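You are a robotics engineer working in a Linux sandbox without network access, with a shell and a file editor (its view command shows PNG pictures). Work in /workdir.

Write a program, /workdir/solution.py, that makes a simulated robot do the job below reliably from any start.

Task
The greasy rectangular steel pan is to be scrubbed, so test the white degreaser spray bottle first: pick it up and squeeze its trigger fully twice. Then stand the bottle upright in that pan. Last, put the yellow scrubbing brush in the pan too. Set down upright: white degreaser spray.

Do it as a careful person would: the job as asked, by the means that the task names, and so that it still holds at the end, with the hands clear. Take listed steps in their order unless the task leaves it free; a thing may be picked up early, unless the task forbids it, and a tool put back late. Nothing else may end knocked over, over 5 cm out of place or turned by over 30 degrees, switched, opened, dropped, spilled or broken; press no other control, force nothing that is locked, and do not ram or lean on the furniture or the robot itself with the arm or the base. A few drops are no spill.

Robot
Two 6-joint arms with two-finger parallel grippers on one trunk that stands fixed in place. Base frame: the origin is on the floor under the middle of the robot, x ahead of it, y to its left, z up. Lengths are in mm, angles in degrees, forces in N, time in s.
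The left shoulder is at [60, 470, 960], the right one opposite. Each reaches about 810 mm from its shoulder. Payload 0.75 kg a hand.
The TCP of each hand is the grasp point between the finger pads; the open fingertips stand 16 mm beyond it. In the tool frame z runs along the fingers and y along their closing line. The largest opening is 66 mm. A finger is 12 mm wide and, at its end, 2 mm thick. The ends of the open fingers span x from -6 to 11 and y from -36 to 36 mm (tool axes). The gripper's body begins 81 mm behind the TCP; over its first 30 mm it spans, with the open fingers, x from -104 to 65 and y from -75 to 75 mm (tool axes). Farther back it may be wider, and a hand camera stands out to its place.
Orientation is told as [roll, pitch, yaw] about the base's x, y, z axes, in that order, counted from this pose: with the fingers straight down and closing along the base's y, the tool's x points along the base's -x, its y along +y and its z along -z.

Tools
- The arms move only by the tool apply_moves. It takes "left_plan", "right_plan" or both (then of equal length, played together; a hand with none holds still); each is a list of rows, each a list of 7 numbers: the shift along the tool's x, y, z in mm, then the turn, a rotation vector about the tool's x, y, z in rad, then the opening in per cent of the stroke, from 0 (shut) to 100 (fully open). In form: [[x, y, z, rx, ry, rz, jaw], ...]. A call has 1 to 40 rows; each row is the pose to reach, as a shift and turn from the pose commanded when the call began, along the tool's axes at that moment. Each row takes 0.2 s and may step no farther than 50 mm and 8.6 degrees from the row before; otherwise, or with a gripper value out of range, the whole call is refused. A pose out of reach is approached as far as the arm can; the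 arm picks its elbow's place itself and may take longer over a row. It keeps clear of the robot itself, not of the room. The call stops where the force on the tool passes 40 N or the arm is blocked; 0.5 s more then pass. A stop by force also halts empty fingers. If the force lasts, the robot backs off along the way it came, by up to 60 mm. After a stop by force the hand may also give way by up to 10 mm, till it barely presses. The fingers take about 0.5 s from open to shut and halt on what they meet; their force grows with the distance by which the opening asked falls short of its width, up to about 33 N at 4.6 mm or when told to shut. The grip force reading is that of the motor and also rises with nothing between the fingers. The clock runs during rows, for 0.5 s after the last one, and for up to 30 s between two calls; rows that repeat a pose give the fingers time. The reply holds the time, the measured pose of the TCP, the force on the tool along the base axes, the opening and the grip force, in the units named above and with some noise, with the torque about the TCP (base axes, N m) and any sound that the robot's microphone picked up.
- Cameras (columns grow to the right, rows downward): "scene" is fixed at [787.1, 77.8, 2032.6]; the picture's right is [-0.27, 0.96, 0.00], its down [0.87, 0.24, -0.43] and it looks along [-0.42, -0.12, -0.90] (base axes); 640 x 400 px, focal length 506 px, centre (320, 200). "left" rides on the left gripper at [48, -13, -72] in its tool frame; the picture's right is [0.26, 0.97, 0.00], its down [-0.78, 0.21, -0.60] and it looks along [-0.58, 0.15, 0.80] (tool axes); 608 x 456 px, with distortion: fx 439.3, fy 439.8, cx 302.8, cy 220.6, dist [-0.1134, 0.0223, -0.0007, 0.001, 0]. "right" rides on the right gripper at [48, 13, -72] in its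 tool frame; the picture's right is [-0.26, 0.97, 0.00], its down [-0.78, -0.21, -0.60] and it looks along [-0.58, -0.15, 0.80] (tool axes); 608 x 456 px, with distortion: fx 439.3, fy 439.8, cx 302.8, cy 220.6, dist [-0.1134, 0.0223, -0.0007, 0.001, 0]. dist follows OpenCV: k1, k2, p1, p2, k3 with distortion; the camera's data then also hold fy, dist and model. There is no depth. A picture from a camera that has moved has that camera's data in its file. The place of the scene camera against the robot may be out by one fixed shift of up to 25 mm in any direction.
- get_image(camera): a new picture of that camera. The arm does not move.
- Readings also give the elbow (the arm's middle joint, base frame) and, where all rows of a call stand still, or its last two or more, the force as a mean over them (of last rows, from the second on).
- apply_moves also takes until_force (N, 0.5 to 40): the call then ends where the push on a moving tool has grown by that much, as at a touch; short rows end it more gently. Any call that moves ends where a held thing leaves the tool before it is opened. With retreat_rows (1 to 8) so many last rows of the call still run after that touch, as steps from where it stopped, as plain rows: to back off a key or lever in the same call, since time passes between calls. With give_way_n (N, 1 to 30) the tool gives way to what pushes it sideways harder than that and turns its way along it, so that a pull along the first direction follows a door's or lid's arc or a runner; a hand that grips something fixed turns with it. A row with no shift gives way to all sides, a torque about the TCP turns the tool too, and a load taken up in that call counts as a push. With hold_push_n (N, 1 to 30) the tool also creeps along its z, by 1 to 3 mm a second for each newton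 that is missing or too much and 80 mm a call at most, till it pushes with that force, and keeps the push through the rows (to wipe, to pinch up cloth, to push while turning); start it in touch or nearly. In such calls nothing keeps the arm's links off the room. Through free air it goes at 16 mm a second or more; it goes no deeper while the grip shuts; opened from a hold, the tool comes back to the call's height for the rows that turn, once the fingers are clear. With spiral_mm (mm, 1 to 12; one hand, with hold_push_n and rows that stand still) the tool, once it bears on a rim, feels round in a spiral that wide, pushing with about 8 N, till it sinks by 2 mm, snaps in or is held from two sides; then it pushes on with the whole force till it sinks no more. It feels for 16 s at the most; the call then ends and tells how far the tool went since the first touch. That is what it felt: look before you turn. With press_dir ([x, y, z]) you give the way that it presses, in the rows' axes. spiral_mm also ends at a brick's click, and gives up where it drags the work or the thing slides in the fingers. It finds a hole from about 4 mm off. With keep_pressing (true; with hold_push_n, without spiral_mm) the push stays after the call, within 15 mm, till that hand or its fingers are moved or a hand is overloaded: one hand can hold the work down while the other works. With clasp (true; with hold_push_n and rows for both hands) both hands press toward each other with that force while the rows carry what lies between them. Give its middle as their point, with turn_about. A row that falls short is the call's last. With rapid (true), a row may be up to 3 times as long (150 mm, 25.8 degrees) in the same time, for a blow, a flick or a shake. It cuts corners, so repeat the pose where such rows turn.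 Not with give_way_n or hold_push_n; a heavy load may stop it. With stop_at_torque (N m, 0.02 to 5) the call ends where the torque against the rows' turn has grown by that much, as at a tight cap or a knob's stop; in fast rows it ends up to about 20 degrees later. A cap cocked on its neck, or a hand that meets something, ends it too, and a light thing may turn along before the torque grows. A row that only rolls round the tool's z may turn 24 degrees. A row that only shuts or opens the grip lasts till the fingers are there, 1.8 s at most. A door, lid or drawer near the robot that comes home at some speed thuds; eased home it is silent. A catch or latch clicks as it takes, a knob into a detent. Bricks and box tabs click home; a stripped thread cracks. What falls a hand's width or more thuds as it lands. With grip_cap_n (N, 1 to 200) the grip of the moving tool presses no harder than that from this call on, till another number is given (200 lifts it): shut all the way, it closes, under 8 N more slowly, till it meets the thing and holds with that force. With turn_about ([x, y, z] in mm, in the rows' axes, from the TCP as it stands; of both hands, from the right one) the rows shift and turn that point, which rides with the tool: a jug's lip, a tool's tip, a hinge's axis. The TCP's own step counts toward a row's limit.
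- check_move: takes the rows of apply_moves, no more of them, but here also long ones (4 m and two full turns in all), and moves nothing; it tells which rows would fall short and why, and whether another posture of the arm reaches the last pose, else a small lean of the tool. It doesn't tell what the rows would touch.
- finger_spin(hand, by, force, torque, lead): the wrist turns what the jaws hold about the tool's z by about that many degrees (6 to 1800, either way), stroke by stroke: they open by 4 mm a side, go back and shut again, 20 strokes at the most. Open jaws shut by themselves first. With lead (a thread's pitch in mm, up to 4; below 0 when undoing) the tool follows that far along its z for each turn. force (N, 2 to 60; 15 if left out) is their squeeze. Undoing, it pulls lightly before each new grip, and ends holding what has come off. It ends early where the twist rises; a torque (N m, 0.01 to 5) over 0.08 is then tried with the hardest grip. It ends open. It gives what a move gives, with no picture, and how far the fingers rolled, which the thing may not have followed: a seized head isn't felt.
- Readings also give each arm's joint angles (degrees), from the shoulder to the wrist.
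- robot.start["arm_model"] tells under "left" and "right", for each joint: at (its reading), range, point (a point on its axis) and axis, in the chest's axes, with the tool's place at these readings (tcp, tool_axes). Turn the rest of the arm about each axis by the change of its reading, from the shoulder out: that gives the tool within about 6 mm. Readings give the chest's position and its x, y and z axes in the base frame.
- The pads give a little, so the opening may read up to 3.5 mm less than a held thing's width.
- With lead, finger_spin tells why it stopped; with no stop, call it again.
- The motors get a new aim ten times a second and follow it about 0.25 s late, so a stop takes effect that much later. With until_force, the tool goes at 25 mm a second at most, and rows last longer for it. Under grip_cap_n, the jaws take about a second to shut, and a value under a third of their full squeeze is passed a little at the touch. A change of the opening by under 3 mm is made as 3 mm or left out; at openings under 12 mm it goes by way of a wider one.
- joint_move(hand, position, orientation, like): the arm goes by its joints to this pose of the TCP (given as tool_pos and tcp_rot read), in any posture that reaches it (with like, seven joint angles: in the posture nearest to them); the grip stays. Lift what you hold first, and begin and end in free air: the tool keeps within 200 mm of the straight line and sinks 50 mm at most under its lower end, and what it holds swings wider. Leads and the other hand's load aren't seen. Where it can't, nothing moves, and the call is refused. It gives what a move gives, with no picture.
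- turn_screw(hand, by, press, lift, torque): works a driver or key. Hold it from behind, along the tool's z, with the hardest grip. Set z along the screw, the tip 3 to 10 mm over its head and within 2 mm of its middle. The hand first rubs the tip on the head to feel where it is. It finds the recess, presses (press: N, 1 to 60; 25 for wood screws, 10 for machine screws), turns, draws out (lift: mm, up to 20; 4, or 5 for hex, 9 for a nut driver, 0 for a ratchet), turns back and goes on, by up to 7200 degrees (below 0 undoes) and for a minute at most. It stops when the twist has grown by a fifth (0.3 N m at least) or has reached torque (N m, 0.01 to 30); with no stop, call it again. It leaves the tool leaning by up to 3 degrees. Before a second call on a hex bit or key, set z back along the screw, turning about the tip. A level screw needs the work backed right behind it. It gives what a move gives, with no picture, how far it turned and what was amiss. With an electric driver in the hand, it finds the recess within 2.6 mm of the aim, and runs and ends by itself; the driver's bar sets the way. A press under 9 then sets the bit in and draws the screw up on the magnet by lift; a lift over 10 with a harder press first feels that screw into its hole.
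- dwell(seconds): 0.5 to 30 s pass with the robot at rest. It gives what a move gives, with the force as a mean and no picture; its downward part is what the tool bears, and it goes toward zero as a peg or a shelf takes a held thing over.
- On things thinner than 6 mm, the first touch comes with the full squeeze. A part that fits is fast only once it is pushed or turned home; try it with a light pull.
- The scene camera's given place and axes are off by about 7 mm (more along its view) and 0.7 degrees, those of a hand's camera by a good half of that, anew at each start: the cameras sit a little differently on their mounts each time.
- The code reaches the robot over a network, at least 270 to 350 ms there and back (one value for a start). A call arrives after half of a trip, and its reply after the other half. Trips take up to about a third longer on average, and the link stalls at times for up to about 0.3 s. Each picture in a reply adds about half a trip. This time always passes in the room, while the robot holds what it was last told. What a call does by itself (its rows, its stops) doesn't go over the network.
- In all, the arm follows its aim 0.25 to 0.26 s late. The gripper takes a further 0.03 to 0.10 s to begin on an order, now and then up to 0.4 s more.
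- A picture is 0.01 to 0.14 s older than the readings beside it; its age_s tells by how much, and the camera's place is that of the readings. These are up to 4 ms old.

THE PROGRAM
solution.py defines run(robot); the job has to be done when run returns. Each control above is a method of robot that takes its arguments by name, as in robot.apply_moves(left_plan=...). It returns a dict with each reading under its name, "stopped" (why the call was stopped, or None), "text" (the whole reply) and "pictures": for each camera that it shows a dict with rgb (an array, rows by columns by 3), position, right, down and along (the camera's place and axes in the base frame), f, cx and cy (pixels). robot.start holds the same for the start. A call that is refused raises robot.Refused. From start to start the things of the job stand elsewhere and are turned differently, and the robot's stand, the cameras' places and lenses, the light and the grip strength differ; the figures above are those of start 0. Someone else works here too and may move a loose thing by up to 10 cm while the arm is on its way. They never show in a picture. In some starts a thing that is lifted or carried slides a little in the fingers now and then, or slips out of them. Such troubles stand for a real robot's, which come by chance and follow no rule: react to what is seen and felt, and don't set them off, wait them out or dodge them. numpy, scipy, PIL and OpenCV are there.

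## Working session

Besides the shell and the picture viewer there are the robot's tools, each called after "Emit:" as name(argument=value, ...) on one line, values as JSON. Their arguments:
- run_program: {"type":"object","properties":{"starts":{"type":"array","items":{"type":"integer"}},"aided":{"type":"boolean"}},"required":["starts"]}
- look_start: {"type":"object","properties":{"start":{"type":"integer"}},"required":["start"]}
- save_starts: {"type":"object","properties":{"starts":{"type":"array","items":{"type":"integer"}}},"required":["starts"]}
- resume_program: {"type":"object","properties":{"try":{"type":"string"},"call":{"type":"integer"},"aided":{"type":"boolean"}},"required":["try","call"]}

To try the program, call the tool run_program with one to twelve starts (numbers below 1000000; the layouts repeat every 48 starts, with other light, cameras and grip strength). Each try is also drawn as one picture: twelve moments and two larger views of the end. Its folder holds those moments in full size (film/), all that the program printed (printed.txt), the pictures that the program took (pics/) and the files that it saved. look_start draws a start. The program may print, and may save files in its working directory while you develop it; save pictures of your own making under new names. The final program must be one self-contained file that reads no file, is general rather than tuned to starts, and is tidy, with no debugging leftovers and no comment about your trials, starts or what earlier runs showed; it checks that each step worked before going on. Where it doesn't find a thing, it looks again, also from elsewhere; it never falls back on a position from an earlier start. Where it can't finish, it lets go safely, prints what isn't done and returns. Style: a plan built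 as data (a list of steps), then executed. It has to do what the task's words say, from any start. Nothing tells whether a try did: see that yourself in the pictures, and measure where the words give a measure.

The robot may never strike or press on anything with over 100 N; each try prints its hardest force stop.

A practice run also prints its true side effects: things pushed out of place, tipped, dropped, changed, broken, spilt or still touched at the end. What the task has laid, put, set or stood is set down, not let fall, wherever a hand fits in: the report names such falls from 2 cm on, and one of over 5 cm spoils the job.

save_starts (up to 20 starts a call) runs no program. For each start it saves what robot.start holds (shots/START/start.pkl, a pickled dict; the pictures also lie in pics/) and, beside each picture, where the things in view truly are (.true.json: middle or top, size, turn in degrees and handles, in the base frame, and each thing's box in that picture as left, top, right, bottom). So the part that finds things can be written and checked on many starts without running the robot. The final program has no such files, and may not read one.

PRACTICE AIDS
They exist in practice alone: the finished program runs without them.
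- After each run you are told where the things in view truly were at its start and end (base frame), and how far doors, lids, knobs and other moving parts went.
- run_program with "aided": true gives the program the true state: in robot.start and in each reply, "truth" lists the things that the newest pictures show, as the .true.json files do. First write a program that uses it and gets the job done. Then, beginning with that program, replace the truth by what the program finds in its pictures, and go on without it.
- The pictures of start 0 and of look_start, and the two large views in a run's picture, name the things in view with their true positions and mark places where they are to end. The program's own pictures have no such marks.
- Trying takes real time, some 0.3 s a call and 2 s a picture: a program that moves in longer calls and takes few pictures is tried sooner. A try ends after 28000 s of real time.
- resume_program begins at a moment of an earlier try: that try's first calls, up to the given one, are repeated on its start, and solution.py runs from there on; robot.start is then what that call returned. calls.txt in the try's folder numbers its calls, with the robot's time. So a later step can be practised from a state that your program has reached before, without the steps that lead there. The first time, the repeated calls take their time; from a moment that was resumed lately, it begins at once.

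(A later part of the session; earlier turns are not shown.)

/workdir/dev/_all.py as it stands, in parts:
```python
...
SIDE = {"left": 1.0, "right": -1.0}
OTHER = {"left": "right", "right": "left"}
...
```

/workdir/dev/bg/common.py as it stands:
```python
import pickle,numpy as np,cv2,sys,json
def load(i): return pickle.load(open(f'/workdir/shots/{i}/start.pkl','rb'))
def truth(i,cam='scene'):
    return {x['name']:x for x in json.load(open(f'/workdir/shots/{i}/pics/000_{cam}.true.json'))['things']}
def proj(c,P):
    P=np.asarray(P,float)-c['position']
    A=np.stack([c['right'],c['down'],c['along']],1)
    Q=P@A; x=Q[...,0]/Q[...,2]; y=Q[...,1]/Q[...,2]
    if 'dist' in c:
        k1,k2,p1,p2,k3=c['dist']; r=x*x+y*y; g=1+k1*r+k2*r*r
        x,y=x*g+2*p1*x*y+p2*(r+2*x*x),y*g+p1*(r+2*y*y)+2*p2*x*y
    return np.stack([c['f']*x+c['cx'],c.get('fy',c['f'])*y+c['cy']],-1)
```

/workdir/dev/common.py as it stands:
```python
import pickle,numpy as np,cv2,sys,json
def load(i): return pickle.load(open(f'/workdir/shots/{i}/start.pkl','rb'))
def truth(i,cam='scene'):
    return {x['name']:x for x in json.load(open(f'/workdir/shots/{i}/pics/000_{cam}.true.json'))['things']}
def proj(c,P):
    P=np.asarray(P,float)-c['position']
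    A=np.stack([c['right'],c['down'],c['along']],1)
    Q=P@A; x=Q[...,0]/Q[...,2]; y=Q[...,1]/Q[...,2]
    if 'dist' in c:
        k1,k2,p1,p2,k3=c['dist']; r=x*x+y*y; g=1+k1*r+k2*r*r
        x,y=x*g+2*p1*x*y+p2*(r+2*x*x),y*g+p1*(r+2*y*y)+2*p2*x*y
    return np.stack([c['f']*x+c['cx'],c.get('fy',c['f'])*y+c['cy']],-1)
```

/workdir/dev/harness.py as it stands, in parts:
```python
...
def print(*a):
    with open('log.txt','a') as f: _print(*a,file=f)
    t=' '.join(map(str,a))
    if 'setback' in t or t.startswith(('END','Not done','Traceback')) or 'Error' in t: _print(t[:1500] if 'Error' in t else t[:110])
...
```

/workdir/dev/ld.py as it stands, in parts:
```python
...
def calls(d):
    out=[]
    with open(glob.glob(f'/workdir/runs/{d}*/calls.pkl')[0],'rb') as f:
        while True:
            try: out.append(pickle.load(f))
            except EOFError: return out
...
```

```bash
cd /workdir/dev; cat t_force.py | head -40; python - <<'E'
import pickle,numpy as np
np.set_printoptions(suppress=True,precision=1,linewidth=200)
f=open('../runs/051_start8028/calls.pkl','rb')
while True:
    try: n,name,kk,rep,st=pickle.load(f)
    except EOFError: break
    if 78<=n<=92:
        print(n,name,{k:(len(v) if isinstance(v,list) else v) for k,v in kk.items()},'L',np.array(rep.get('left_tool_pos',0)),np.array(rep.get('left_wrist_force',0)),np.array(rep.get('left_joint angles',0)),rep.get('left_opening'),'R',np.array(rep.get('right_tool_pos',0)),np.array(rep.get('right_wrist_force',0)),rep.get('stopped'))
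        if n==88: print(np.array(kk['left_plan'])); print(rep['text'][:1500])
E
ls ../runs/051_start8028/ | head -20; grep -n "hardest\|force" ../runs/051_start8028/printed.txt | head
```

```text
from ld import *
import sys
np.set_printoptions(suppress=True,precision=0,linewidth=200)
rows=[]
for f in sorted(glob.glob('/workdir/runs/04[0-48]*/log.txt')+glob.glob('/workdir/runs/05[1-9]*/log.txt')):
    d=f.split('/')[-2]
    for n,name,k,rep,st in calls(d):
        for h in SIDE:
            if (h+'_plan' in k or k.get('hand')==h) and h+'_tool_pos' in rep:
                P=tcp({'read':rep},h)
                rows.append((d[:3]+'_'+d[9:],h,st[h][0],stretch(h,P),np.linalg.norm(rep[h+'_wrist_force']),'force on' in (rep.get('stopped') or ''),n,rep[h+'_joint angles']))
for held in (None,'brush','bottle'):
    for lo,hi in ((0,520),(520,545),(545,560),(560,570),(570,580),(580,588),(588,620)):
        v=[r for r in rows if r[2]==held and lo<=r[3]<hi]
        if v: print(held,lo,hi,len(v),np.percentile([r[4] for r in v],[50,90,99,100]),'stops',sum(r[5] for r in v),'runs',len({r[0] for r in v}))
for r in rows:
    if r[5]: print(r[0],r[1],r[2],round(r[3]),round(r[4]),r[6],np.array(r[7]))
78 apply_moves {'left_plan': 40} L [ 290.6 -147.8 1162.8] [-4.3  4.2 -8.8] [ 68.2  22.5   0.   65.6  13.   20.5 -15. ] 66.1 R [ 331.3 -146.  1120.4] [-1.7  0.6 -6.5] None
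79 apply_moves {'left_plan': 26} L [ 293.6 -146.6 1163.3] [-8.  13.3 -4.5] [ 62.7  25.1   0.   61.4  46.   31.4 -50.2] 66.1 R [ 331.3 -145.9 1120.8] [-0.9 -0.4 -5.8] None
80 apply_moves {'left_plan': 5} L [ 298.7 -144.7 1162.8] [-8.3 18.  -3. ] [ 62.2  25.3   0.   60.9  45.2  32.  -49.9] 50.6 R [ 329.  -144.4 1120.5] [-2.9  2.2 -5.8] None
81 get_image {'camera': 'scene'} L 0 0 0 None R 0 0 None
82 apply_moves {'left_plan': 13} L [ 295.5 -147.1 1162.8] [ 15.4 -20.4   6.2] [ 65.2  23.7   0.   63.7  32.4  24.7 -36.5] 50.6 R [ 327.2 -143.7 1119.5] [-2.6 -0.7 -4.8] None
83 get_image {'camera': 'left'} L 0 0 0 None R 0 0 None
84 get_image {'camera': 'scene'} L 0 0 0 None R 0 0 None
85 apply_moves {'left_plan': 3} L [ 290.1 -148.8 1164. ] [ 10.  -20.1   4.9] [ 65.7  23.5   0.   63.9  32.9  24.5 -36.4] 65.9 R [ 329.5 -144.8 1119.9] [-1.7 -0.7 -5.9] None
86 apply_moves {'left_plan': 40} L [ 287.  -150.5 1166.8] [-3.1 17.8 -6.1] [ 72.7  23.1   0.   64.3 -25.5  22.2  25.4] 65.5 R [ 331.3 -145.9 1120. ] [-0.8 -1.  -6.4] None
87 apply_moves {'left_plan': 24} L [ 271.3 -133.5 1166.7] [  6.3 -32.8   5.7] [ 77.2  20.3   0.   68.1 -47.3  29.7  49.1] 65.9 R [ 328.3 -143.5 1119.7] [-2.9  4.6 -6.1] None
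88 apply_moves {'left_plan': 16} L [ 267.6 -123.2 1167.1] [-2.7 13.8 -3.6] [ 77.5  18.    0.   71.5 -49.3  29.4  51.6] 65.5 R [ 323.5 -140.3 1117.9] [-0.6  0.7 -1.6] stopped in row 5 (left hand): the force on the tool passed its limit at 40 N (the readings are from after the stop); the commanded pose is now the measured one
[[  -0.2   -0.1   -0.1    0.    -0.    -0.   100. ]
 [  -1.1    0.6   -5.5    0.    -0.    -0.   100. ]
 [  -1.9    1.4  -11.3    0.    -0.    -0.   100. ]
 [  -2.8    2.5  -17.9   -0.    -0.    -0.   100. ]
 [  -3.6    3.9  -25.5   -0.    -0.    -0.   100. ]
 [  -3.2    4.9  -34.1   -0.    -0.    -0.   100. ]
 [  -0.7    5.2  -43.5   -0.    -0.    -0.   100. ]
 [   1.7    5.2  -53.3   -0.    -0.    -0.   100. ]
 [   4.3    5.2  -63.1   -0.    -0.    -0.   100. ]
 [   8.     5.1  -72.1   -0.    -0.    -0.   100. ]
 [  11.4    5.1  -80.3   -0.    -0.    -0.   100. ]
 [  14.4    5.1  -87.6   -0.    -0.    -0.   100. ]
 [  17.     5.1  -94.    -0.     0.    -0.   100. ]
 [  19.3    5.1  -99.6   -0.     0.    -0.   100. ]
 [  21.4    5.1 -104.8   -0.     0.    -0.   100. ]
 [  21.4    5.1 -104.8   -0.     0.    -0.   100. ]]
time_s: 204.5
left_tool_pos: [267.6, -123.2, 1167.1]
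left_tcp_rot: [4.1, -71.8, -58.8]
left_wrist_force: [-2.7, 13.8, -3.6]
left_torque: [0.19, 0.14, 0.22]
left_opening: 65.5
left_grasp_force: 0.1
left_joint angles: [77.5, 18.0, 0.0, 71.5, -49.3, 29.4, 51.6]
left_elbow: [92.0, 324.1, 1227.0]
right_tool_pos: [323.5, -140.3, 1117.9]
right_tcp_rot: [158.2, -81.4, -77.0]
right_wrist_force: [-0.6, 0.7, -1.6]
right_torque: [0.47, -0.03, 0.14]
right_opening: 31.3
right_grasp_force: 32.9
right_joint angles: [30.0, -6.6, 0.0, 132.2, -58.2, -64.7, 47.5]
right_elbow: [80.9, -457.9, 1265.1]
left joints allow a turn about the tool's z of: [220.0, -120.0]
chest position: [0.2, -0.0, 960.1]
chest axes: [[1.0, 0.0, -0.0001], [0.0, 1.0, 0.0], [0.0001, 0.0, 1.0]]
stops so far: 1, the hardest at 40 N
stopped in row 5 (left hand): the force on the tool passed its limit at 40 N (the readings are from after the stop); the commanded pose is now the measured one
89 apply_moves {'left_plan': 14} L [ 212.8  -41.2 1195. ] [  3.5 -18.3   3.7] [ 83.3  -0.5   0.   92.5 -61.9  31.4  65.2] 65.5 R [ 323.6 -140.6 1116.6] [-1.9 -0.9 -2.1] None
90 joint_move {'hand': 'left', 'position': 3, 'orientation': 3, 'like': 7} L [ 415.6  179.8 1213.8] [ 10.2 -13.    6.5] [ 52.5 -10.9   0.   94.6 -46.3  46.8  48.8] 65.5 R [ 323.7 -140.7 1116.1] [-2.3 -0.6 -2.8] None
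91 joint_move {'hand': 'left', 'position': 3, 'orientation': 3, 'like': 7} L [ 432.4  420.  1213.4] [13.1 -5.9  9.5] [ 21.8 -21.1   0.   96.3 -31.   63.   32.7] 65.5 R [ 323.9 -140.8 1116. ] [-2.3 -0.9 -3.1] None
92 joint_move {'hand': 'left', 'position': 3, 'orientation': 3, 'like': 7} L [ 328.3  565.7 1207.7] [10.2  0.3  9.4] [ -9.2 -31.4   0.   98.1 -15.2  78.8  15.9] 65.5 R [ 323.9 -140.9 1115.6] [-2.4 -1.3 -3.1] None
calls.pkl
calls.txt
film
film.png
log.txt
pics
printed.txt
rec01_scene.pkl
rec02_scene.pkl
rec03_right.pkl
rec04_right.pkl
rec05_scene.pkl
rec06_scene.pkl
rec07_right.pkl
rec08_right.pkl
rec09_right.pkl
rec10_right.pkl
rec11_right.pkl
rec12_right.pkl
rec13_scene.pkl
2:  setback: a move was stopped: stopped in row 5 (left hand): the force on the tool passed its limit at 40 N (t
4:  setback: a move was stopped: stopped in row 4 (left hand): the force on the tool passed its limit at 40 N (t
5:  setback: a move was stopped: stopped in row 4 (left hand): the force on the tool passed its limit at 40 N (t
6:  setback: a move was stopped: stopped in row 5 (left hand): the force on the tool passed its limit at 40 N (t
7:  setback: a move was stopped: stopped in row 4 (left hand): the force on the tool passed its limit at 40 N (t
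8:  setback: a move was stopped: stopped in row 4 (left hand): the force on the tool passed its limit at 40 N (t
9:  setback: a move was stopped: stopped in row 3 (left hand): the force on the tool passed its limit at 40 N (t
```

```bash
cd /workdir/dev; cat ld.py; cat > t_drag.py <<'E'
from ld import *
import sys
np.set_printoptions(suppress=True,precision=0,linewidth=200)
for f in sorted(sum((glob.glob(f'/workdir/runs/{p}*/log.txt') for p in sys.argv[1:]),[])):
    d=f.split('/')[-2]
    C=list(calls(d)); last={}; out=[]
    for i,(n,name,k,rep,st) in enumerate(C):
        for h in SIDE:
            o=OTHER[h]
            if h+'_plan' in k and st[o][0]=='bottle' and st[h][0] is None and o in last and o+'_tool_pos' in rep:
                m=np.linalg.norm(np.array(rep[o+'_tool_pos'])-last[o])
                rows=len(k[h+'_plan']); jaw=k[h+'_plan'][-1][6]
                kind='S' if jaw==0 and rows==5 else 't' if jaw==0 else 'O' if rows==3 else 'm'
                out.append(f"{kind}{m:.0f}"+(f"/{np.linalg.norm(rep[h+'_wrist_force']):.0f}" if m>2.5 else ''))
        for h in SIDE:
            if h+'_tool_pos' in rep: last[h]=np.array(rep[h+'_tool_pos'])
    print(d[:3],d[9:],' '.join(out))
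E
python t_drag.py 051 048 044
```

```text
import glob,pickle,os
src=''.join(open(f).read() for f in sorted(glob.glob('/workdir/dev/src/*.py')))
open(f'/workdir/dev/_all.{os.getpid()}','w').write(src); os.replace(f'/workdir/dev/_all.{os.getpid()}','/workdir/dev/_all.py')
from _all import *
from common import load,truth
def rec(d,k): return pickle.load(open(glob.glob(f'/workdir/runs/{d}*/rec{k:02d}_*.pkl')[0],'rb'))
def true_pose(t):
    n=t['name']
    if 'degreaser' in n:
        P=standing(*t['centre'][:2],t['centre'][2]-155,t['yaw']+180); return P@pose_of((-6.5,0,0))
    return standing(*t['centre'][:2],t['foot_top_z'][0],t['yaw'])
def draw(view,items,S=1):
    im=np.clip(view.rgb[:,:,::-1],0,255); im=(im*(0.7+0.3*view.open[...,None])).astype(np.uint8)
    im=cv2.resize(im,None,fx=S,fy=S,interpolation=cv2.INTER_CUBIC)
    for parts,pose in items:
        _,px,_=view.outline(parts,pose,250)
        for u,v in px:
            if abs(u)<3000 and abs(v)<3000: cv2.circle(im,(int((u+.5)*S),int((v+.5)*S)),1 if S>1 else 1,(0,0,255),-1)
    return im

def calls(d):
    out=[]
    with open(glob.glob(f'/workdir/runs/{d}*/calls.pkl')[0],'rb') as f:
        while True:
            try: out.append(pickle.load(f))
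            except EOFError: return out
def recs(d):
    return [pickle.load(open(f,'rb')) for f in sorted(glob.glob(f'/workdir/runs/{d}/rec*.pkl'),key=lambda f:int(os.path.basename(f)[3:].split('_')[0]))]
def picture(r):
    p=dict(r['pic'])
    if np.ndim(p['rgb'])<3: p['rgb']=cv2.imdecode(p['rgb'],1)
    return p
def tcp(r,h):
    return pose_of(r['read'][h+'_tool_pos'],Rotation.from_euler('xyz',r['read'][h+'_tcp_rot'],degrees=True).as_matrix()@FINGERS_DOWN)
def view_of(r):
    p=picture(r); h=r['cam']
    if h=='scene': return View(p,shifted(View.camera_of(p),-(r['camera_error'] or 0)*UP))
    v=View(p,tcp(r,h)@r['mount'][h]); v.hide(finger_parts(r['read'][h+'_opening']),tcp(r,h),8); return v
def grid(ims,n,name='h.png',S=1):
    H=max(i.shape[0] for i in ims); W=max(i.shape[1] for i in ims)
    ims=[np.pad(i,((0,H-i.shape[0]),(0,W-i.shape[1]),(0,0))) for i in ims]; ims+=[ims[0]*0]*(-len(ims)%n)
    g=np.vstack([np.hstack(ims[k:k+n]) for k in range(0,len(ims),n)])
    if os.path.exists(name): os.remove(name)
    cv2.imwrite(name,cv2.resize(g,None,fx=S,fy=S,interpolation=cv2.INTER_AREA if S<1 else cv2.INTER_CUBIC))
def tilt_of(pose): return np.degrees(np.arccos(np.clip(pose[2, 2], -1, 1)))
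044 6043 m0 m0 m0 m1 m1 m3/27 m1 S1 O3/19 m2 m1 m1 m3/15 m1 S2 O3/13 m4/25 m3/27 m0
044 6045 m0 m1 m0 m0 m0 m0 m5/20 S1 O1 m4/22 m0 m1 m4/21 S1 O1 m4/20 m0 m0
044 7001 m1 m1 m1 m1 m1 m5/13 m1 S1 O2 m4/25 m0 m0 m0 m3/6 m0 S1 O1 m2 m0 m1
044 7005 m0 m0 m0 m0 m0 m0 m3/15 m1 S2 O3/19 m2 m1 m1 m2 m1 S2 O3/7 m2 m0 m0
044 7010 m1 m1 m1 m1 m1 m5/23 S3/21 O2 m3/20 m1 m1 m4/22 S2 O2 m3/20 m1
044 7014 m0 m0 m0 m1 m0 m1 m5/21 O0 S1 O3/13 m4/21 m0 m0 m6/21 m1 S1 O3/6 m5/23 m0 m0
044 7019 m1 m1 m1 m0 m1 m1 S4/13 O5/6 m0 m0 m1 S4/14 O5/9 m1 m1
044 7023 m1 m1 m0 m1 m1 m1 m1 S2 O5/8 m5/2 m12/14 m3/16 m0 m1 S3/8 O6/3 m5/2 m9/18 m1
044 7028 m0 m0 m1 m0 m1 m1 m1 S5/4 O6/11 m1 m0 m1 S5/10 O6/8 m1 m0
044 7033 m1 m1 m0 m1 m0 m0 m4/22 m2 S2 O4/6 m4/13 m2 m1 m3/17 m1 S2 O3/8 m5/19 m3/23 m2
044 7037 m0 m1 m0 m0 m0 m3/17 m0 S2 O2 m4/25 m3/29 m1 m2 m1 S2 O2 m4/17 m5/30 m3/20
044 7042 m1 m1 m1 m1 m1 m1 m3/23 S1 O1 m3/27 m1 m5/20 S2 O1 m4/27 m0
048 8016 m1 m0 m0 m1 m0 m8/12 S1 O0 m6/18 m0 m0 m6/11 m0 S0 O0 m5/15 m0 m1
048 8018 m1 m0 m0 m0 m0 m3/15 m1 S2 O2 m2 m1 m0 m0 m0 m4/18 S3/7 O5/4 m1 m0 m0
048 8023 m1 m1 m1 m0 m0 m1 m1 S3/7 O5/3 m4/11 m8/17 m0 m1 m2 S3/4 O6/8 m5/9 m9/18 m1
051 7018 m1 m1 m1 m2 m1 m1 m3/25 m0 S1 t1 O1 m2 m0 m3/21 m0 S1 t1 O1 m3/27 m0
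051 8016 m0 m0 m0 m0 m1 m9/12 S1 t2 O0 m4/18 m1 m4/16 S1 t1 O1 m3/19 m0
051 8018 m1 m1 m1 m1 m1 m3/20 S1 t1 O1 m1 m1 m0 m4/14 S1 t2 O1 m1 m0
051 8023 m1 m1 m0 m0 m0 m0 m2 m1 S2 t0 O5/4 m6/17 m12/23 m1 m4/17 m1 m1 S2 t2 O5/6 m8/14 m16/27 m7/16
051 8026 m1 m1 m1 m1 m1 m1 m2 m0 S2 t1 O1 m1 m0 m1 m0 S1 t2 O1 m4/32 m3/23
051 8027 m1 m1 m1 m1 m1 m1 m1 S6/3 t1 O6/18 m0 m3/7 m1 S5/17 t1 O6/15 m1 m1
051 8028 m0 m0 m0 m0 m0 m1 m0 S2 t3/30 O3/16 m2 m0 m0 m0 m0 S3/20 t2 O3/23 m2 m4/34 m6/15 m1
051 8029 m0 m1 m1 m0 m1 m1 m1 m2 S3/16 t2 O3/15 m3/26 m4/29 m1 m0 m1 S2 t3/18 O3/19 m4/27 m3/29 m1
051 8030 m1 m0 m0 m0 m0 m1 S5/14 t2 O6/17 m1 m3/13 m2 S5/6 t2 O6/18 m2 m1
051 8031 m1 m1 m1 m1 m1 m1 S4/11 t3/28 O5/7 m1 m1 m1 S4/13 t3/30 O6/3 m2 m2
051 8032 m0 m0 m0 m0 m1 m1 m1 S2 t1 O4/4 m5/13 m11/21 m7/17 m3/18 m1 S2 t1 O4/10 m7/17 m13/22 m6/15
051 8033 m1 m0 m0 m1 m1 m1 m4/15 S3/10 t4/15 O5/4 m1 m0 m4/16 S3/13 t3/16 O5/1 m0 m2
```

```bash
cd /workdir/dev; cat src/d_vision.py
```

```text
# ---------------------------------------------------------------- vision
# A thing is found by laying its shape's outline over the edges of a picture: a search over
# places and turns first, then a least-squares fit of the pose.

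DIRECTIONS = 16
LIKELY, SURE = 0.45, 0.56       # scores of a fit in a hand camera's picture


@dataclass
class Sighting:
    pose: np.ndarray
    score: float        # how well the outline lies on edges, 0 to 1
    seen: float         # share of the outline that is in view
    colour: float       # how well the inside has the thing's colour, 0 to 1

    @property
    def worth(self):
        return self.seen * self.score + (1 - self.seen) * 0.5 + 0.3 * (self.colour - 1)

    def beats(self, score):
        """Whether it scores higher than this; more is asked of an outline of which little is in view."""
        return self.seen > 0.15 and self.score > score + max(0.3 - self.seen, 0)


def sample(image, pixels):
    grid = np.asarray(pixels, np.float32).reshape(len(pixels), -1, 2)
    values = cv2.remap(image, grid, None, cv2.INTER_LINEAR, borderMode=cv2.BORDER_CONSTANT)
    return values.reshape(np.shape(pixels)[:-1] + image.shape[2:])


class View:
    """A picture, freed of distortion and colour cast, with its camera."""

    def __init__(self, picture, camera=None):
        rgb = np.asarray(picture["rgb"], np.float32)
        self.f, self.centre = picture["f"], np.array([picture["cx"], picture["cy"]], float)
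        self.camera = self.camera_of(picture) if camera is None else camera
        self.open = np.ones(rgb.shape[:2], np.float32)
        if picture.get("dist") is not None:
            lens = np.array([[self.f, 0, self.centre[0]], [0, picture.get("fy", self.f), self.centre[1]], [0, 0, 1]])
            self.centre = self.centre + 20
            ideal = np.array([[self.f, 0, self.centre[0]], [0, self.f, self.centre[1]], [0, 0, 1]])
            maps = cv2.initUndistortRectifyMap(lens, np.asarray(picture["dist"], float), None, ideal,
                                               (rgb.shape[1] + 40, rgb.shape[0] + 40), cv2.CV_32FC1)
            rgb = cv2.remap(rgb, *maps, cv2.INTER_LINEAR, borderMode=cv2.BORDER_REPLICATE)
            self.open = cv2.remap(self.open, *maps, cv2.INTER_NEAREST)
        self.open = cv2.erode(self.open, np.ones((5, 5)), borderValue=0)
        some = rgb[::4, ::4].reshape(-1, 3)
        brightest = np.maximum(np.percentile(some, 99, axis=0), 205)
        self.glare = cv2.erode((cv2.blur(rgb, (2, 2)) > brightest - 7).all(2).astype(np.float32), np.ones((3, 3)))
        high, low = some.max(1), some.min(1)
        grey = some[(high > 70) & (high < 245) & (high - low < 0.33 * high)]
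        if len(grey) > 200:
            rgb = rgb / np.median(grey / grey.mean(1, keepdims=True), axis=0).astype(np.float32)
        self.rgb = rgb
        self.channels = {}

    @staticmethod
    def camera_of(picture):
        axes = np.stack([picture[name] for name in ("right", "down", "along")], axis=1)
        return pose_of(picture["position"], Rotation.from_matrix(axes).as_matrix())

    def project(self, points):
        local = apply(inverse(self.camera), points)
        return self.centre + self.f * local[..., :2] / np.maximum(local[..., 2:], 1.0)

    def ray(self, pixel):
        return self.camera[:3, :3] @ np.append((pixel - self.centre) / self.f, 1.0)

    def at_height(self, pixel, z):
        ray = self.ray(pixel)
        return self.camera[:3, 3] + ray * (z - self.camera[2, 3]) / ray[2]

    def hulls(self, parts, pose):
        """For each part in front of the camera: the corners on its outline, and their pixels."""
        to_camera = inverse(self.camera) @ pose
        for part in parts:
            local = apply(to_camera, part)
            ahead = local[:, 2] > 0.3 * np.hypot(local[:, 0], local[:, 1]) + 5
            if ahead.sum() >= 3:
                pixels = self.centre + self.f * local[ahead, :2] / local[ahead, 2:]
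                order = cv2.convexHull(pixels.astype(np.float32), returnPoints=False)[:, 0]
                if len(order) >= 3:
                    yield part[ahead][order], pixels[order]

    def hide(self, parts, pose, margin):
        """Leaves what lies behind these parts out of all fits."""
        for _, pixels in self.hulls(parts, pose):
            corners = np.round(pixels).astype(np.int32)
            cv2.fillConvexPoly(self.open, corners, 0.0)
            cv2.polylines(self.open, [corners], True, 0.0, 2 * margin)

    def telling(self, look):
        """Where an edge of such a thing would show: a white one's doesn't in glare."""
        return self.open * (1 - self.glare) if look.colour == "white" else self.open

    def outline(self, parts, pose, count):
        """About `count` points on the outline: in the thing's frame, as pixels, and their normals."""
        hulls = list(self.hulls(parts, pose))
        if not hulls:
            return np.zeros((0, 3)), np.zeros((0, 2)), np.zeros((0, 2))
        sides = [np.roll(pixels, -1, axis=0) - pixels for _, pixels in hulls]
        corners, starts = (np.concatenate(x) for x in zip(*hulls))
        ends = np.concatenate([np.roll(c, -1, axis=0) for c, _ in hulls])
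        first = np.cumsum([0] + [len(s) for s in sides[:-1]])
        sides = np.concatenate(sides)
        normals = unit(sides[:, ::-1] * (1, -1))
        away = np.linalg.norm(starts + sides / 2 - self.centre, axis=1) / self.f
        lengths = np.linalg.norm(sides, axis=1) * (away < 2) + 1e-6
        reached = np.cumsum(lengths)
        count = int(count * (2 if len(hulls) > 1 else 1))
        marks = (np.arange(count) + 0.5) * reached[-1] / count
        side = np.searchsorted(reached, marks)
        share = 1 - ((reached[side] - marks) / lengths[side])[:, None]
        points = corners[side] + share * (ends[side] - corners[side])
        pixels = self.project(apply(pose, points))
        beyond = (pixels + 1.5 * normals[side]) @ normals.T - (starts * normals).sum(1)
        free = (np.maximum.reduceat(beyond, first, axis=1) > 0).all(1)
        return points[free], pixels[free], normals[side][free]

    def channel(self, colour):
        """The gradient of a measure that is high inside such a thing, and its colour's likeness."""
        if colour not in self.channels:
            red, green, blue = cv2.split(cv2.GaussianBlur(self.rgb, (0, 0), 0.8))
            high, low = np.maximum(np.maximum(red, green), blue), np.minimum(np.minimum(red, green), blue)
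            if colour == "white":
                measure = (low + (red + green + blue) / 3) / 8
                likeness = np.clip((low - 50) / 70, 0, 1) * np.clip(2.2 - 8 * (high - low) / (high + 1), 0, 1)
            elif colour == "yellow":
                likeness = (np.minimum(red, green) - blue - 1.2 * np.maximum(abs(red - green) - 0.2 * high, 0)
                            - 2 * np.maximum(green - red, 0)) / (high + 25)
                measure, likeness = 30 * np.clip(likeness, 0.05, 0.4), np.clip(5 * likeness - 0.5, 0, 1)
            elif colour == "brown":
                measure = -14 * np.log(blue + 25)
                likeness = np.clip(8 * (np.minimum(green, red) - blue) / (high + 10), 0, 1) * (red > 1.05 * green)
            else:
                measure, likeness = -14 * np.log(high + 25), np.clip((130 - high) / 50, 0, 1)
            gradient = np.dstack([cv2.Sobel(measure, cv2.CV_32F, *order) / 8 for order in ((1, 0), (0, 1))])
            ramp = (cv2.GaussianBlur(gradient, (0, 0), 3) * gradient).sum(2) / ((gradient ** 2).sum(2) + 1e-6)
            gradient *= np.clip(1.25 * (1 - ramp), 0, 1)[..., None]
            self.channels[colour] = gradient, cv2.blur(likeness.astype(np.float32), (3, 3))
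        return self.channels[colour]

    @staticmethod
    def edge_worth(gradient, normals, reverse):
        """Strength and likeness (0 to 1) of an outline with these normals, given the gradients."""
        inward = -(gradient[..., 0] * normals[..., 0] + gradient[..., 1] * normals[..., 1])
        aligned = (inward ** 2 / (gradient[..., 0] ** 2 + gradient[..., 1] ** 2 + 0.02)) ** 2
        worth = aligned * np.where(inward > 0, np.float32(1), np.float32(reverse))
        return np.abs(inward) * worth, np.tanh(np.abs(inward) / 0.7) * worth

    def search(self, look, poses, reach, stride, unseen=0.25):
        """Slides each pose's outline by up to `reach` pixels; gives (worth, pose, shift), best first.

        What is out of view counts as much as `unseen`."""
        gradient, likeness = self.channel(look.colour)
        steps = int(reach // stride)
        rim = 2 * steps + 2
        maps, telling = [], self.telling(look)
        for angle in np.arange(DIRECTIONS) * 2 * np.pi / DIRECTIONS:
            worth = self.edge_worth(gradient, np.float32([np.cos(angle), np.sin(angle)]), look.reverse)[1]
            worth = cv2.dilate(cv2.blur(worth, (2, 2)), np.ones((stride + 1, stride + 1)))
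            maps.append(np.where(telling > 0, cv2.blur(worth, (stride + 1, stride + 1)), unseen))
        maps.append(np.where(self.open > 0, likeness, 0.7))
        maps = [np.pad(m[::stride, ::stride], rim, constant_values=unseen if i < DIRECTIONS else 0.7)
                for i, m in enumerate(maps)]
        limit = np.array(maps[0].shape[::-1]) - steps - 1

        def slide(pixels, layers):
            total = np.zeros((2 * steps + 1, 2 * steps + 1), np.float32)
            for (u, v), layer in zip(np.clip(np.round(pixels / stride).astype(int) + rim, steps, limit), layers):
                total += maps[layer][v - steps:v + steps + 1, u - steps:u + steps + 1]
            return total / len(pixels)

        found = []
        for pose in poses:
            _, pixels, normals = self.outline(look.parts, pose, 110)
            if len(pixels):
                layers = np.round(np.arctan2(normals[:, 1], normals[:, 0]) * DIRECTIONS / (2 * np.pi)).astype(int)
                total = slide(pixels, layers % DIRECTIONS)
                total += 0.3 * slide(self.project(apply(pose, look.inside)), itertools.repeat(DIRECTIONS))
                v, u = np.unravel_index(total.argmax(), total.shape)
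                found.append((total[v, u], pose, (np.array([u, v]) - steps) * stride))
        return sorted(found, key=lambda f: -f[0])

    def fit(self, look, pose, slack, reaches=(8, 5, 3, 3)):
        """Draws the pose onto the nearest edges. slack: expected error along and about x, y, z."""
        gradient, likeness = self.channel(look.colour)
        spread = np.concatenate([slack[:3], np.radians(slack[3:])])
        moved, telling = np.zeros(6), self.telling(look)
        for reach in reaches:
            points, pixels, normals = self.outline(look.parts, pose, 260)
            shown = sample(telling, pixels) > 0.99 if len(pixels) else np.zeros(0, bool)
            if shown.sum() < 12:
                return Sighting(pose, 0.0, 0.0, 0.0)
            points, pixels, normals = apply(pose, points[shown]), pixels[shown], normals[shown]
            offsets = np.linspace(-reach, reach, 4 * reach + 1)
            across = sample(gradient, pixels[:, None] + offsets[:, None] * normals[:, None])
            strength, worth = self.edge_worth(across, normals[:, None], look.reverse)
            peak = np.zeros(strength.shape, bool)
            peak[:, 1:-1] = (strength[:, 1:-1] >= strength[:, :-2]) & (strength[:, 1:-1] > strength[:, 2:])
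            best = (peak * worth * strength ** 0.3 * np.exp(-(offsets / reach) ** 2)).argmax(1)
            rows = np.arange(len(best))
            gaps, trust = offsets[best], (worth * peak)[rows, best]
            middle = apply(pose, look.middle)
            nudges = [np.broadcast_to(e, points.shape) for e in np.eye(3)]
            nudges += [np.cross(e, points - middle) for e in np.eye(3)]
            slopes = np.stack([((self.project(points + 1e-3 * n) - pixels) * normals).sum(1) / 1e-3
                               for n in nudges], axis=1)
            step = np.zeros(6)
            for width in np.linspace(0.6 * reach, 0.25 * reach, 5):
                weights = 0.1 * trust / (1 + ((gaps - slopes @ step) / width) ** 2) ** 2
                step = np.linalg.solve(slopes.T @ (weights[:, None] * slopes) + np.diag(spread ** -2.0),
                                       slopes.T @ (weights * gaps) - moved / spread ** 2)
            moved += step
            pose = shifted(turned(pose, turn_matrix(step[3:]), middle), step[:3])
        near = np.abs(offsets - (slopes @ step)[:, None]) <= 1.3
        inside = self.project(apply(pose, look.inside))
        clear = sample(self.open, inside) > 0.99
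        colour = sample(likeness, inside[clear]).mean() if clear.any() else 0.7
        return Sighting(pose, float((worth * near * peak).max(1).mean()), float(shown.mean()), float(colour))


def slid_on_level(view, look, pose, shift):
    """The pose moved on its level so that it shows `shift` pixels away."""
    middle = apply(pose, look.middle)
    return shifted(pose, view.at_height(view.project(middle) + shift, middle[2]) - middle)


def best_of(sightings):
    return max(sightings, key=lambda s: s.worth, default=None)


def surest(sightings):
    return max(filter(None, sightings), key=lambda s: (s.beats(LIKELY), s.worth), default=None)


def likely(sighting):
    return sighting if sighting and sighting.beats(LIKELY) else None


WORK_AREA = np.array([[200.0, -600.0], [800.0, 500.0]])
# Slacks for View.fit
ON_LEVEL, CLOSE_BY, IN_HAND = np.array([[30, 30, 25, 0.3, 0.3, 20], [15, 15, 15, 4, 4, 15], [3, 3, 3, 2, 2, 2]])


def colour_patches(view, look, z, least_area):
    """Middles, on the level z, of the larger patches of a thing's colour in the work area."""
    mask = cv2.morphologyEx((view.channel(look.colour)[1] > 0.5).astype(np.uint8), cv2.MORPH_OPEN, np.ones((3, 3)))
    _, _, stats, middles = cv2.connectedComponentsWithStats(mask)
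    scale = (view.camera[2, 3] - z) / view.f
    places = [view.at_height(middle, z) for middle, stat in zip(middles[1:], stats[1:])
              if stat[cv2.CC_STAT_AREA] * scale ** 2 > least_area]
    return [p for p in places if (p[:2] > WORK_AREA[0]).all() and (p[:2] < WORK_AREA[1]).all()]


def likeliest(view, look, poses, reach, stride, count):
    """The best few results of a search, as poses, with only a few at one place."""
    kept = []
    for _, pose, shift in view.search(look, poses, reach, stride):
        pose = slid_on_level(view, look, pose, shift)
        if len(kept) < count and sum(1 + (angle_between(pose, k) < 25) for k in kept if distance(pose, k) < 40) < 3:
            kept.append(pose)
    return kept


def find_among(view, look, poses, reach, count):
    """The best fit near one of some poses, after a coarse and a fine search."""
    rough = likeliest(view, look, poses, reach, 2, count)
    poses = [shifted(pose @ standing(0, 0, 0, yaw), up * UP) for pose in rough for yaw in range(-8, 9, 4)
             for up in ((-20, 0, 20) if look is PAN else (0,))]
    return best_of(view.fit(look, pose, ON_LEVEL, (4, 3, 3)) for pose in likeliest(view, look, poses, 14, 1, 8))


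def area_cells(size):
    return [(x, y) for x in np.arange(WORK_AREA[0, 0] + size / 2, WORK_AREA[1, 0], size)
            for y in np.arange(WORK_AREA[0, 1] + size / 2, WORK_AREA[1, 1], size)]


def find_pan(view):
    poses = [standing(x, y, COUNTER, yaw) for x, y in area_cells(200) for yaw in range(0, 180, 8)]
    return find_among(view, PAN, poses, 56, 4)


def find_brush(view):
    poses = [standing(x, y, COUNTER, yaw) for x, y, _ in colour_patches(view, BRUSH, COUNTER + 55, 1200)
             for yaw in range(0, 360, 10)]
    return find_among(view, BRUSH, poses, 24, 8)


def find_bottle(view):
    cells = [standing(x, y, COUNTER, 0) for x, y in area_cells(100)]
    promising = [cell for _, cell, _ in view.search(PLAIN_BOTTLE, cells, 28, 2)[:16]]
    poses = [cell @ standing(0, 0, 0, yaw) for cell in promising for yaw in range(0, 360, 15)]
    return find_among(view, BOTTLE, poses, 28, 40)


def find_near(view, look, expected, yaws, slack):
    """Looks in a hand camera's picture for a thing within about `slack` mm of where it is expected."""
    middle = apply(expected, look.middle)
    sight, span = unit(middle - view.camera[:3, 3]), np.linalg.norm(middle - view.camera[:3, 3])
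    depths = np.linspace(-slack, slack, 2 * int(round(slack / span / 0.07)) + 1) if slack > 0.035 * span else [0]
    asides, reach = ((-0.7, 0, 0.7), 0.45 * slack) if slack > 0.15 * span else ((0,), slack)
    poses = [shifted(turned(expected @ standing(0, 0, 0, yaw), turn_matrix(np.radians(tilt) * sight), middle),
                     depth * sight + aside * slack * view.camera[:3, 0])
             for yaw, depth, aside, tilt in itertools.product(yaws, depths, asides, (-4, 0, 4) if slack > 12 else (0,))]
    kept = []
    for _, pose, shift in view.search(look, poses, min(view.f * (reach / span + 0.09), 200), 4, 0.35):
        middle = apply(pose, look.middle)
        depth = apply(inverse(view.camera), middle)[2]
        pose = shifted(pose, view.camera[:3, 3] + depth * view.ray(view.project(middle) + shift) - middle)
        if len(kept) < 12 and sum(distance(pose, k) < slack / 3 and angle_between(pose, k) < 10 for k in kept) < 2:
            kept.append(pose)
    return surest(view.fit(look, pose, CLOSE_BY, (12, 8, 5, 3, 3)) for pose in kept)


def find_about(view, look, expected, slack):
    """Like find_near, but it searches on, ever more widely and round its best find, until it is sure."""
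    found = None
    for yaws, more in (((0,), 0), ((-33, -22, -11, 11, 22, 33), 0), ((-24, -12, 0, 12, 24), 15)):
        found = surest([found, find_near(view, look, expected, yaws, slack + more)])
        if found and (slack > 12 or not found.beats(SURE)):
            found = surest([found, find_near(view, look, found.pose, (-12, 0, 12), 14)])
        if found and found.beats(SURE):
            break
    return found


def find_from_afar(view, look):
    """Searches all of the work area that a hand's camera has in view."""
    cells = [standing(x, y, COUNTER, 0) for x, y in area_cells(200)]
    found = [find_near(view, look, cell, range(0, 360, 20), 80) for cell in cells
             if (np.abs(view.project(apply(cell, look.middle)) - view.centre) < view.centre + 40).all()]
    return best_of(s for s in found if s and s.seen > 0.6 and s.colour > 0.45 and abs(s.pose[2, 3] - COUNTER) < 50)


def trigger_pull(view, pose):
    """By how many degrees a close picture shows the trigger pulled, or None."""
    rough = [s.pose for angle in (14, TRIGGER_STOP) if (s := find_about(view, bottle_look(angle), pose, 10))]
    found = {angle: surest(view.fit(bottle_look(angle), guess, CLOSE_BY, (8, 5, 3, 3)) for guess in rough)
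             for angle in (10, 14, 16, 18, 20, TRIGGER_STOP)}
    scores = {angle: s.score + 0.02 * (angle == TRIGGER_STOP) for angle, s in found.items() if likely(s)}
    return max(scores, key=scores.get, default=None)


def pivoted_brush(view, tool, grip):
    """The pose of a held brush that has turned between the fingers, or None where it hasn't."""
    def fit(angle, sunk):
        pose = tool @ pose_of(axes=spin("y", angle)) @ inverse(shifted(grip, sunk * UP))
        return view.fit(BRUSH, pose, IN_HAND, (12, 8, 5, 3, 3))

    best = max((fit(angle, sunk) for angle in range(-35, 36, 5) for sunk in (0, 4, 8)), key=lambda s: s.score)
    return best.pose if best.score > max(LIKELY, fit(0, 0).score + 0.3) else None


def collar_sights(view, pose):
    """The lines of sight to the dark underside of a held bottle's collar, as expected and as seen, or None."""
    camera = apply(inverse(pose), view.camera[:3, 3])
    toward = unit(camera * (1, 1, 0))
    angles = np.radians(heading(toward) + np.arange(-72, 73, 8))
    shifts = np.array(list(itertools.product(np.arange(-15.0, 29), range(-4, 5, 2), np.arange(-50.0, 10))))
    shifts = shifts @ np.array([toward, np.cross(UP, toward), UP])
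    grey = np.log(cv2.GaussianBlur(view.rgb.mean(2), (0, 0), 1.2) + 10)

    def shade(radius, z):
        arc = np.stack([radius * np.cos(angles), radius * np.sin(angles), np.full(len(angles), z)], axis=1)
        return sample(grey, view.project(apply(pose, arc + shifts[:, None])))

    underside, side = shade(COLLAR_RADIUS - 0.8, COLLAR), shade(COLLAR_RADIUS, COLLAR + 1.5)
    neck = np.maximum(shade(COLLAR_RADIUS, COLLAR - 7), shade(COLLAR_RADIUS, COLLAR - 10))
    worth = np.tanh((side - underside) / 0.4).mean(1) + np.tanh((neck - underside)[:, 6:-6] / 0.4).mean(1)
    sight = COLLAR_RADIUS * toward + COLLAR * UP - camera
    return (sight, sight + shifts[worth.argmax()]) if worth.max() > 1.1 else None


def bottle_slide(view, pose):
    """By how much a held bottle has slid from a pose, in that pose's frame, or None. It never slides up."""
    if (sights := collar_sights(view, pose)) is None:
        return None
    expected, seen = sights
    guesses = [pose @ pose_of(seen * (expected[2] - down) / seen[2] - expected) for down in range(-6, 61, 11)]
    fits = [view.fit(NECK, guess, np.array([5, 5, 4, 8, 8, 0.3]), (24, 16, 12, 8, 5, 3)) for guess in guesses]
    slides = [apply(inverse(pose) @ fit.pose, NECK.middle) - NECK.middle
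              for fit in sorted(fits, key=lambda s: -s.score) if fit.score > 0.2]
    return next((slide for slide in slides if slide[2] < 4), None)
```

```bash
cd /workdir; sed -n '/bring the free hand/,/stand the bottle/p' runs/051_start8032/log.txt | cut -c1-190; cd dev; python - <<'E'
from ld import *
np.set_printoptions(suppress=True,precision=1,linewidth=200)
for n,name,kk,rep,st in calls('051_start8032'):
    if 50<=n<=82 and name!='get_image':
        print(n,{k:(len(v) if isinstance(v,list) else v) for k,v in kk.items()},'L',np.array(rep.get('left_tool_pos',0)),np.array(rep.get('left_wrist_force',0)),np.array(rep.get('left_joint angles',0)).round(),rep.get('left_opening'),'R',np.array(rep.get('right_tool_pos',0)),np.array(rep.get('right_wrist_force',0)),np.array(rep.get('right_joint angles',0)).round())
E
```

```text
bring the free hand to the trigger
   [29 t47] route right 3 legs
   [34 t69] carried to [429.9  51.4 994.3] yaw -170 err 0.8 open 32.0 q [ 52.  18.  81. -23. -19.  27.]
   [40 t76] #15 l bottle sc 0.87 seen 0.42 col 1.00 d [ 0.2  5.8 -3.1] dyaw -0 tilt 1.8 tcp [103.8 -93.1 273.9]
   [42 t78] #16 l bottle sc 0.85 seen 0.44 col 1.00 d [-0.2 -0.8  0.7] dyaw -0 tilt 1.7 tcp [103.  -96.4 268.3]
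   [44 t82] #17 l bottle sc 0.87 seen 0.40 col 1.00 d [ 0.3 -0.  -0.2] dyaw -0 tilt 1.6 tcp [ 72.2 -61.5 276.6]
   [46 t85] #18 l bottle sc 0.85 seen 0.46 col 1.00 d [ 0.6 -0.3 -0.3] dyaw 0 tilt 1.6 tcp [ 50.1 -38.3 268.8]
   [48 t88] #19 l bottle sc 0.80 seen 0.57 col 1.00 d [-0.1 -0.3 -0.4] dyaw 0 tilt 1.6 tcp [ 30.7 -18.3 261.1]
squeeze the trigger fully
   [50 t88] #21 l bottle sc 0.79 seen 0.57 col 1.00 d [-0.1  0.2 -0.5] dyaw -0 tilt 1.7 tcp [ 30.6 -18.1 261.5]
   [52 t92] #22 l bottle sc 0.67 seen 0.44 col 1.00 d [ 0.3 -0.1  0.2] dyaw -0 tilt 1.7 tcp [ 14.5   1.6 252.8]
   [55 t106] TEXT apply_moves ['heard: click']
   [56 t108] SHUT 50.6 true [429.4  58.2 990. ] yaw -169 tilt 1 inpan [  6.4  -4.2 135. ] trigger 22.0
   [59 t111] PULL 22 0.64 widths [50.6, 31.7] trigger 22.0 true [428.2  58.9 988. ] yaw -163 tilt 2 inpan [  5.7  -5.3 133. ]
squeeze the trigger fully again
   [64 t129] #27 l bottle sc 0.75 seen 0.58 col 1.00 d [-3.5  2.7 -5.3] dyaw 7 tilt 2.0 tcp [ 24.1 -15.1 261.3]
   [66 t132] #28 l bottle sc 0.69 seen 0.53 col 1.00 d [ 5.8 -3.4  0.6] dyaw -0 tilt 2.0 tcp [ 16.6  -8.  258.4]
   [69 t146] TEXT apply_moves ['heard: click']
   [70 t148] SHUT 50.6 true [430.2  58.9 984. ] yaw -163 tilt 1 inpan [  5.8  -3.3 129. ] trigger 22.0
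   [73 t152] PULL 22 0.6 widths [50.6, 31.4] trigger 22.0 true [427.9  58.6 983. ] yaw -156 tilt 2 inpan [  5.9  -5.6 128. ]
stand the bottle upright in the pan
51 {'left_plan': 7} L [ 418.3   50.5 1244.5] [-9.2 11.8 -7.2] [ 56.   3.   0.  77. -32.  34.  32.] 65.9 R [ 435.3   55.3 1203.8] [-4.1 -4.3 -6.3] [ 52.  19.   0.  81. -23. -19.  26.]
53 {'left_plan': 40} L [ 416.7   50.6 1241.9] [-14.1   8.1 -10.6] [ 45.   2.   0.  78.  25.  33. -27.] 65.9 R [ 435.6   55.8 1202.9] [-1.9 -3.4 -5.3] [ 52.  19.   0.  81. -23. -19.  26.]
54 {'left_plan': 16} L [ 415.8   52.6 1242.6] [-12.2   4.6  -9.4] [ 40.   4.   0.  76.  44.  41. -47.] 65.9 R [ 434.6   56.7 1202.3] [-2.8 -1.7 -5.6] [ 52.  19.   0.  81. -23. -19.  26.]
55 {'left_plan': 5} L [ 421.1   55.8 1242.3] [-9.3  5.7 -2.2] [ 39.   4.   0.  75.  44.  42. -48.] 50.6 R [ 433.    57.7 1202.2] [-1.9 -2.1 -4.8] [ 52.  19.   0.  81. -23. -19.  26.]
57 {'left_plan': 11} L [ 419.8   53.4 1241.3] [ 16.1 -10.5   9.1] [ 43.   3.   0.  77.  32.  35. -35.] 50.6 R [ 432.1   58.5 1202. ] [-3.6 -2.2 -6. ] [ 52.  19.   0.  81. -23. -19.  27.]
60 {'left_plan': 3} L [ 415.6   50.3 1241.9] [-3.3 -0.2 -3. ] [ 43.   3.   0.  77.  33.  35. -35.] 65.9 R [ 435.8   56.4 1201. ] [-0.7 -1.2 -6. ] [ 52.  19.   0.  81. -23. -19.  26.]
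61 {'left_plan': 40} L [ 419.1   51.8 1247.2] [-6.5  9.5 -5.2] [ 54.   2.   0.  77. -27.  33.  26.] 65.9 R [ 440.2   53.8 1199.5] [ 0.8 -2.3 -6. ] [ 52.  19.   0.  81. -23. -19.  27.]
62 {'left_plan': 14} L [ 400.7   64.3 1247.7] [ 10.5 -17.2   6. ] [ 57.  -1.   0.  81. -34.  35.  34.] 65.9 R [ 431.8   60.2 1199. ] [-1.3  1.8 -4.8] [ 53.  19.   0.  81. -23. -19.  26.]
65 {'left_plan': 7} L [ 416.1   56.6 1245.5] [-5.7 13.7 -8.6] [ 59.   3.   0.  77. -47.  40.  47.] 65.9 R [ 437.6   55.9 1198.7] [-0.7 -1.3 -5.6] [ 52.  19.   0.  81. -23. -19.  27.]
67 {'left_plan': 40} L [ 416.3   50.2 1238.8] [-12.2   7.8  -9.9] [ 47.   1.   0.  80.  13.  29. -15.] 65.9 R [ 435.9   57.6 1197.9] [ 0.6 -0.1 -5.9] [ 52.  19.   0.  81. -23. -19.  26.]
68 {'left_plan': 18} L [ 416.6   49.1 1239.4] [-10.9   5.2  -7.1] [ 43.   3.   0.  77.  34.  35. -36.] 65.9 R [ 435.4   58.1 1197.6] [-0.6  1.5 -6.4] [ 52.  19.   0.  81. -23. -19.  26.]
69 {'left_plan': 5} L [ 422.    53.3 1238.9] [-1.7  4.   1.6] [ 42.   3.   0.  77.  34.  36. -38.] 50.6 R [ 434.    59.1 1197.5] [-1.6 -0.7 -5.9] [ 52.  19.   0.  81. -23. -19.  26.]
71 {'left_plan': 14} L [ 420.9   51.3 1238.4] [ 8.7 -6.5  2.7] [ 46.   2.   0.  79.  18.  30. -20.] 50.6 R [ 433.    59.9 1197. ] [-0.7 -0.4 -6.9] [ 53.  19.   0.  81. -23. -20.  27.]
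74 {'left_plan': 3} L [ 416.4   47.6 1239.3] [ 3.2 -6.2  6.7] [ 46.   2.   0.  79.  19.  30. -20.] 65.9 R [ 435.9   57.9 1196.9] [ 1.4  0.5 -7. ] [ 52.  19.   0.  81. -23. -19.  26.]
75 {'left_plan': 40} L [ 420.9   48.2 1239.5] [-7.5 12.6 -8. ] [ 58.   4.   0.  76. -40.  37.  41.] 65.9 R [ 441.6   54.2 1195.8] [ 1.7 -1.2 -7.1] [ 52.  20.   0.  81. -23. -19.  27.]
76 {'left_plan': 13} L [ 402.6   58.6 1239.9] [ 11.2 -18.1   5.4] [ 60.   2.   0.  79. -46.  41.  46.] 65.9 R [ 431.2   61.7 1195.6] [-1.   2.1 -6.9] [ 53.  20.   0.  81. -23. -19.  26.]
77 {'left_plan': 16} L [ 308.4  120.3 1265. ] [  6.4 -11.7   6.3] [ 72. -16.   0.  93. -53.  52.  54.] 65.9 R [ 436.3   58.  1196.2] [ 0.8 -0.9 -6.7] [ 52.  20.   0.  81. -23. -20.  26.]
78 {'hand': 'left', 'position': 3, 'orientation': 3, 'like': 7} L [ 395.4  304.1 1246.4] [ 8.2 -8.7  7. ] [ 44. -22.   0.  95. -40.  62.  40.] 65.9 R [ 436.3   58.  1196.3] [-0.4  0.3 -7.2] [ 52.  20.   0.  81. -23. -20.  26.]
79 {'hand': 'left', 'position': 3, 'orientation': 3, 'like': 7} L [ 375.2  469.  1227.3] [ 8.9 -4.4  9.2] [ 16. -29.   0.  97. -27.  73.  27.] 65.9 R [ 436.3   58.  1196.3] [-0.2 -0.8 -6.7] [ 52.  20.   0.  81. -23. -20.  26.]
80 {'hand': 'left', 'position': 3, 'orientation': 3, 'like': 7} L [ 294.1  565.5 1211.9] [8.5 0.1 8.3] [-12. -35.   0.  98. -13.  84.  13.] 65.9 R [ 436.4   57.9 1196.4] [-0.9  0.2 -6.8] [ 52.  20.   0.  81. -23. -20.  26.]
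81 {'hand': 'left', 'position': 3, 'orientation': 3, 'like': 7} L [ 205.5  590.8 1203.4] [7.2 1.7 7.3] [-40. -42.   0. 100.  -0.  95.   0.] 65.9 R [ 436.4   57.9 1196.5] [ 0.6 -0.5 -8. ] [ 52.  20.   0.  81. -23. -20.  26.]
```

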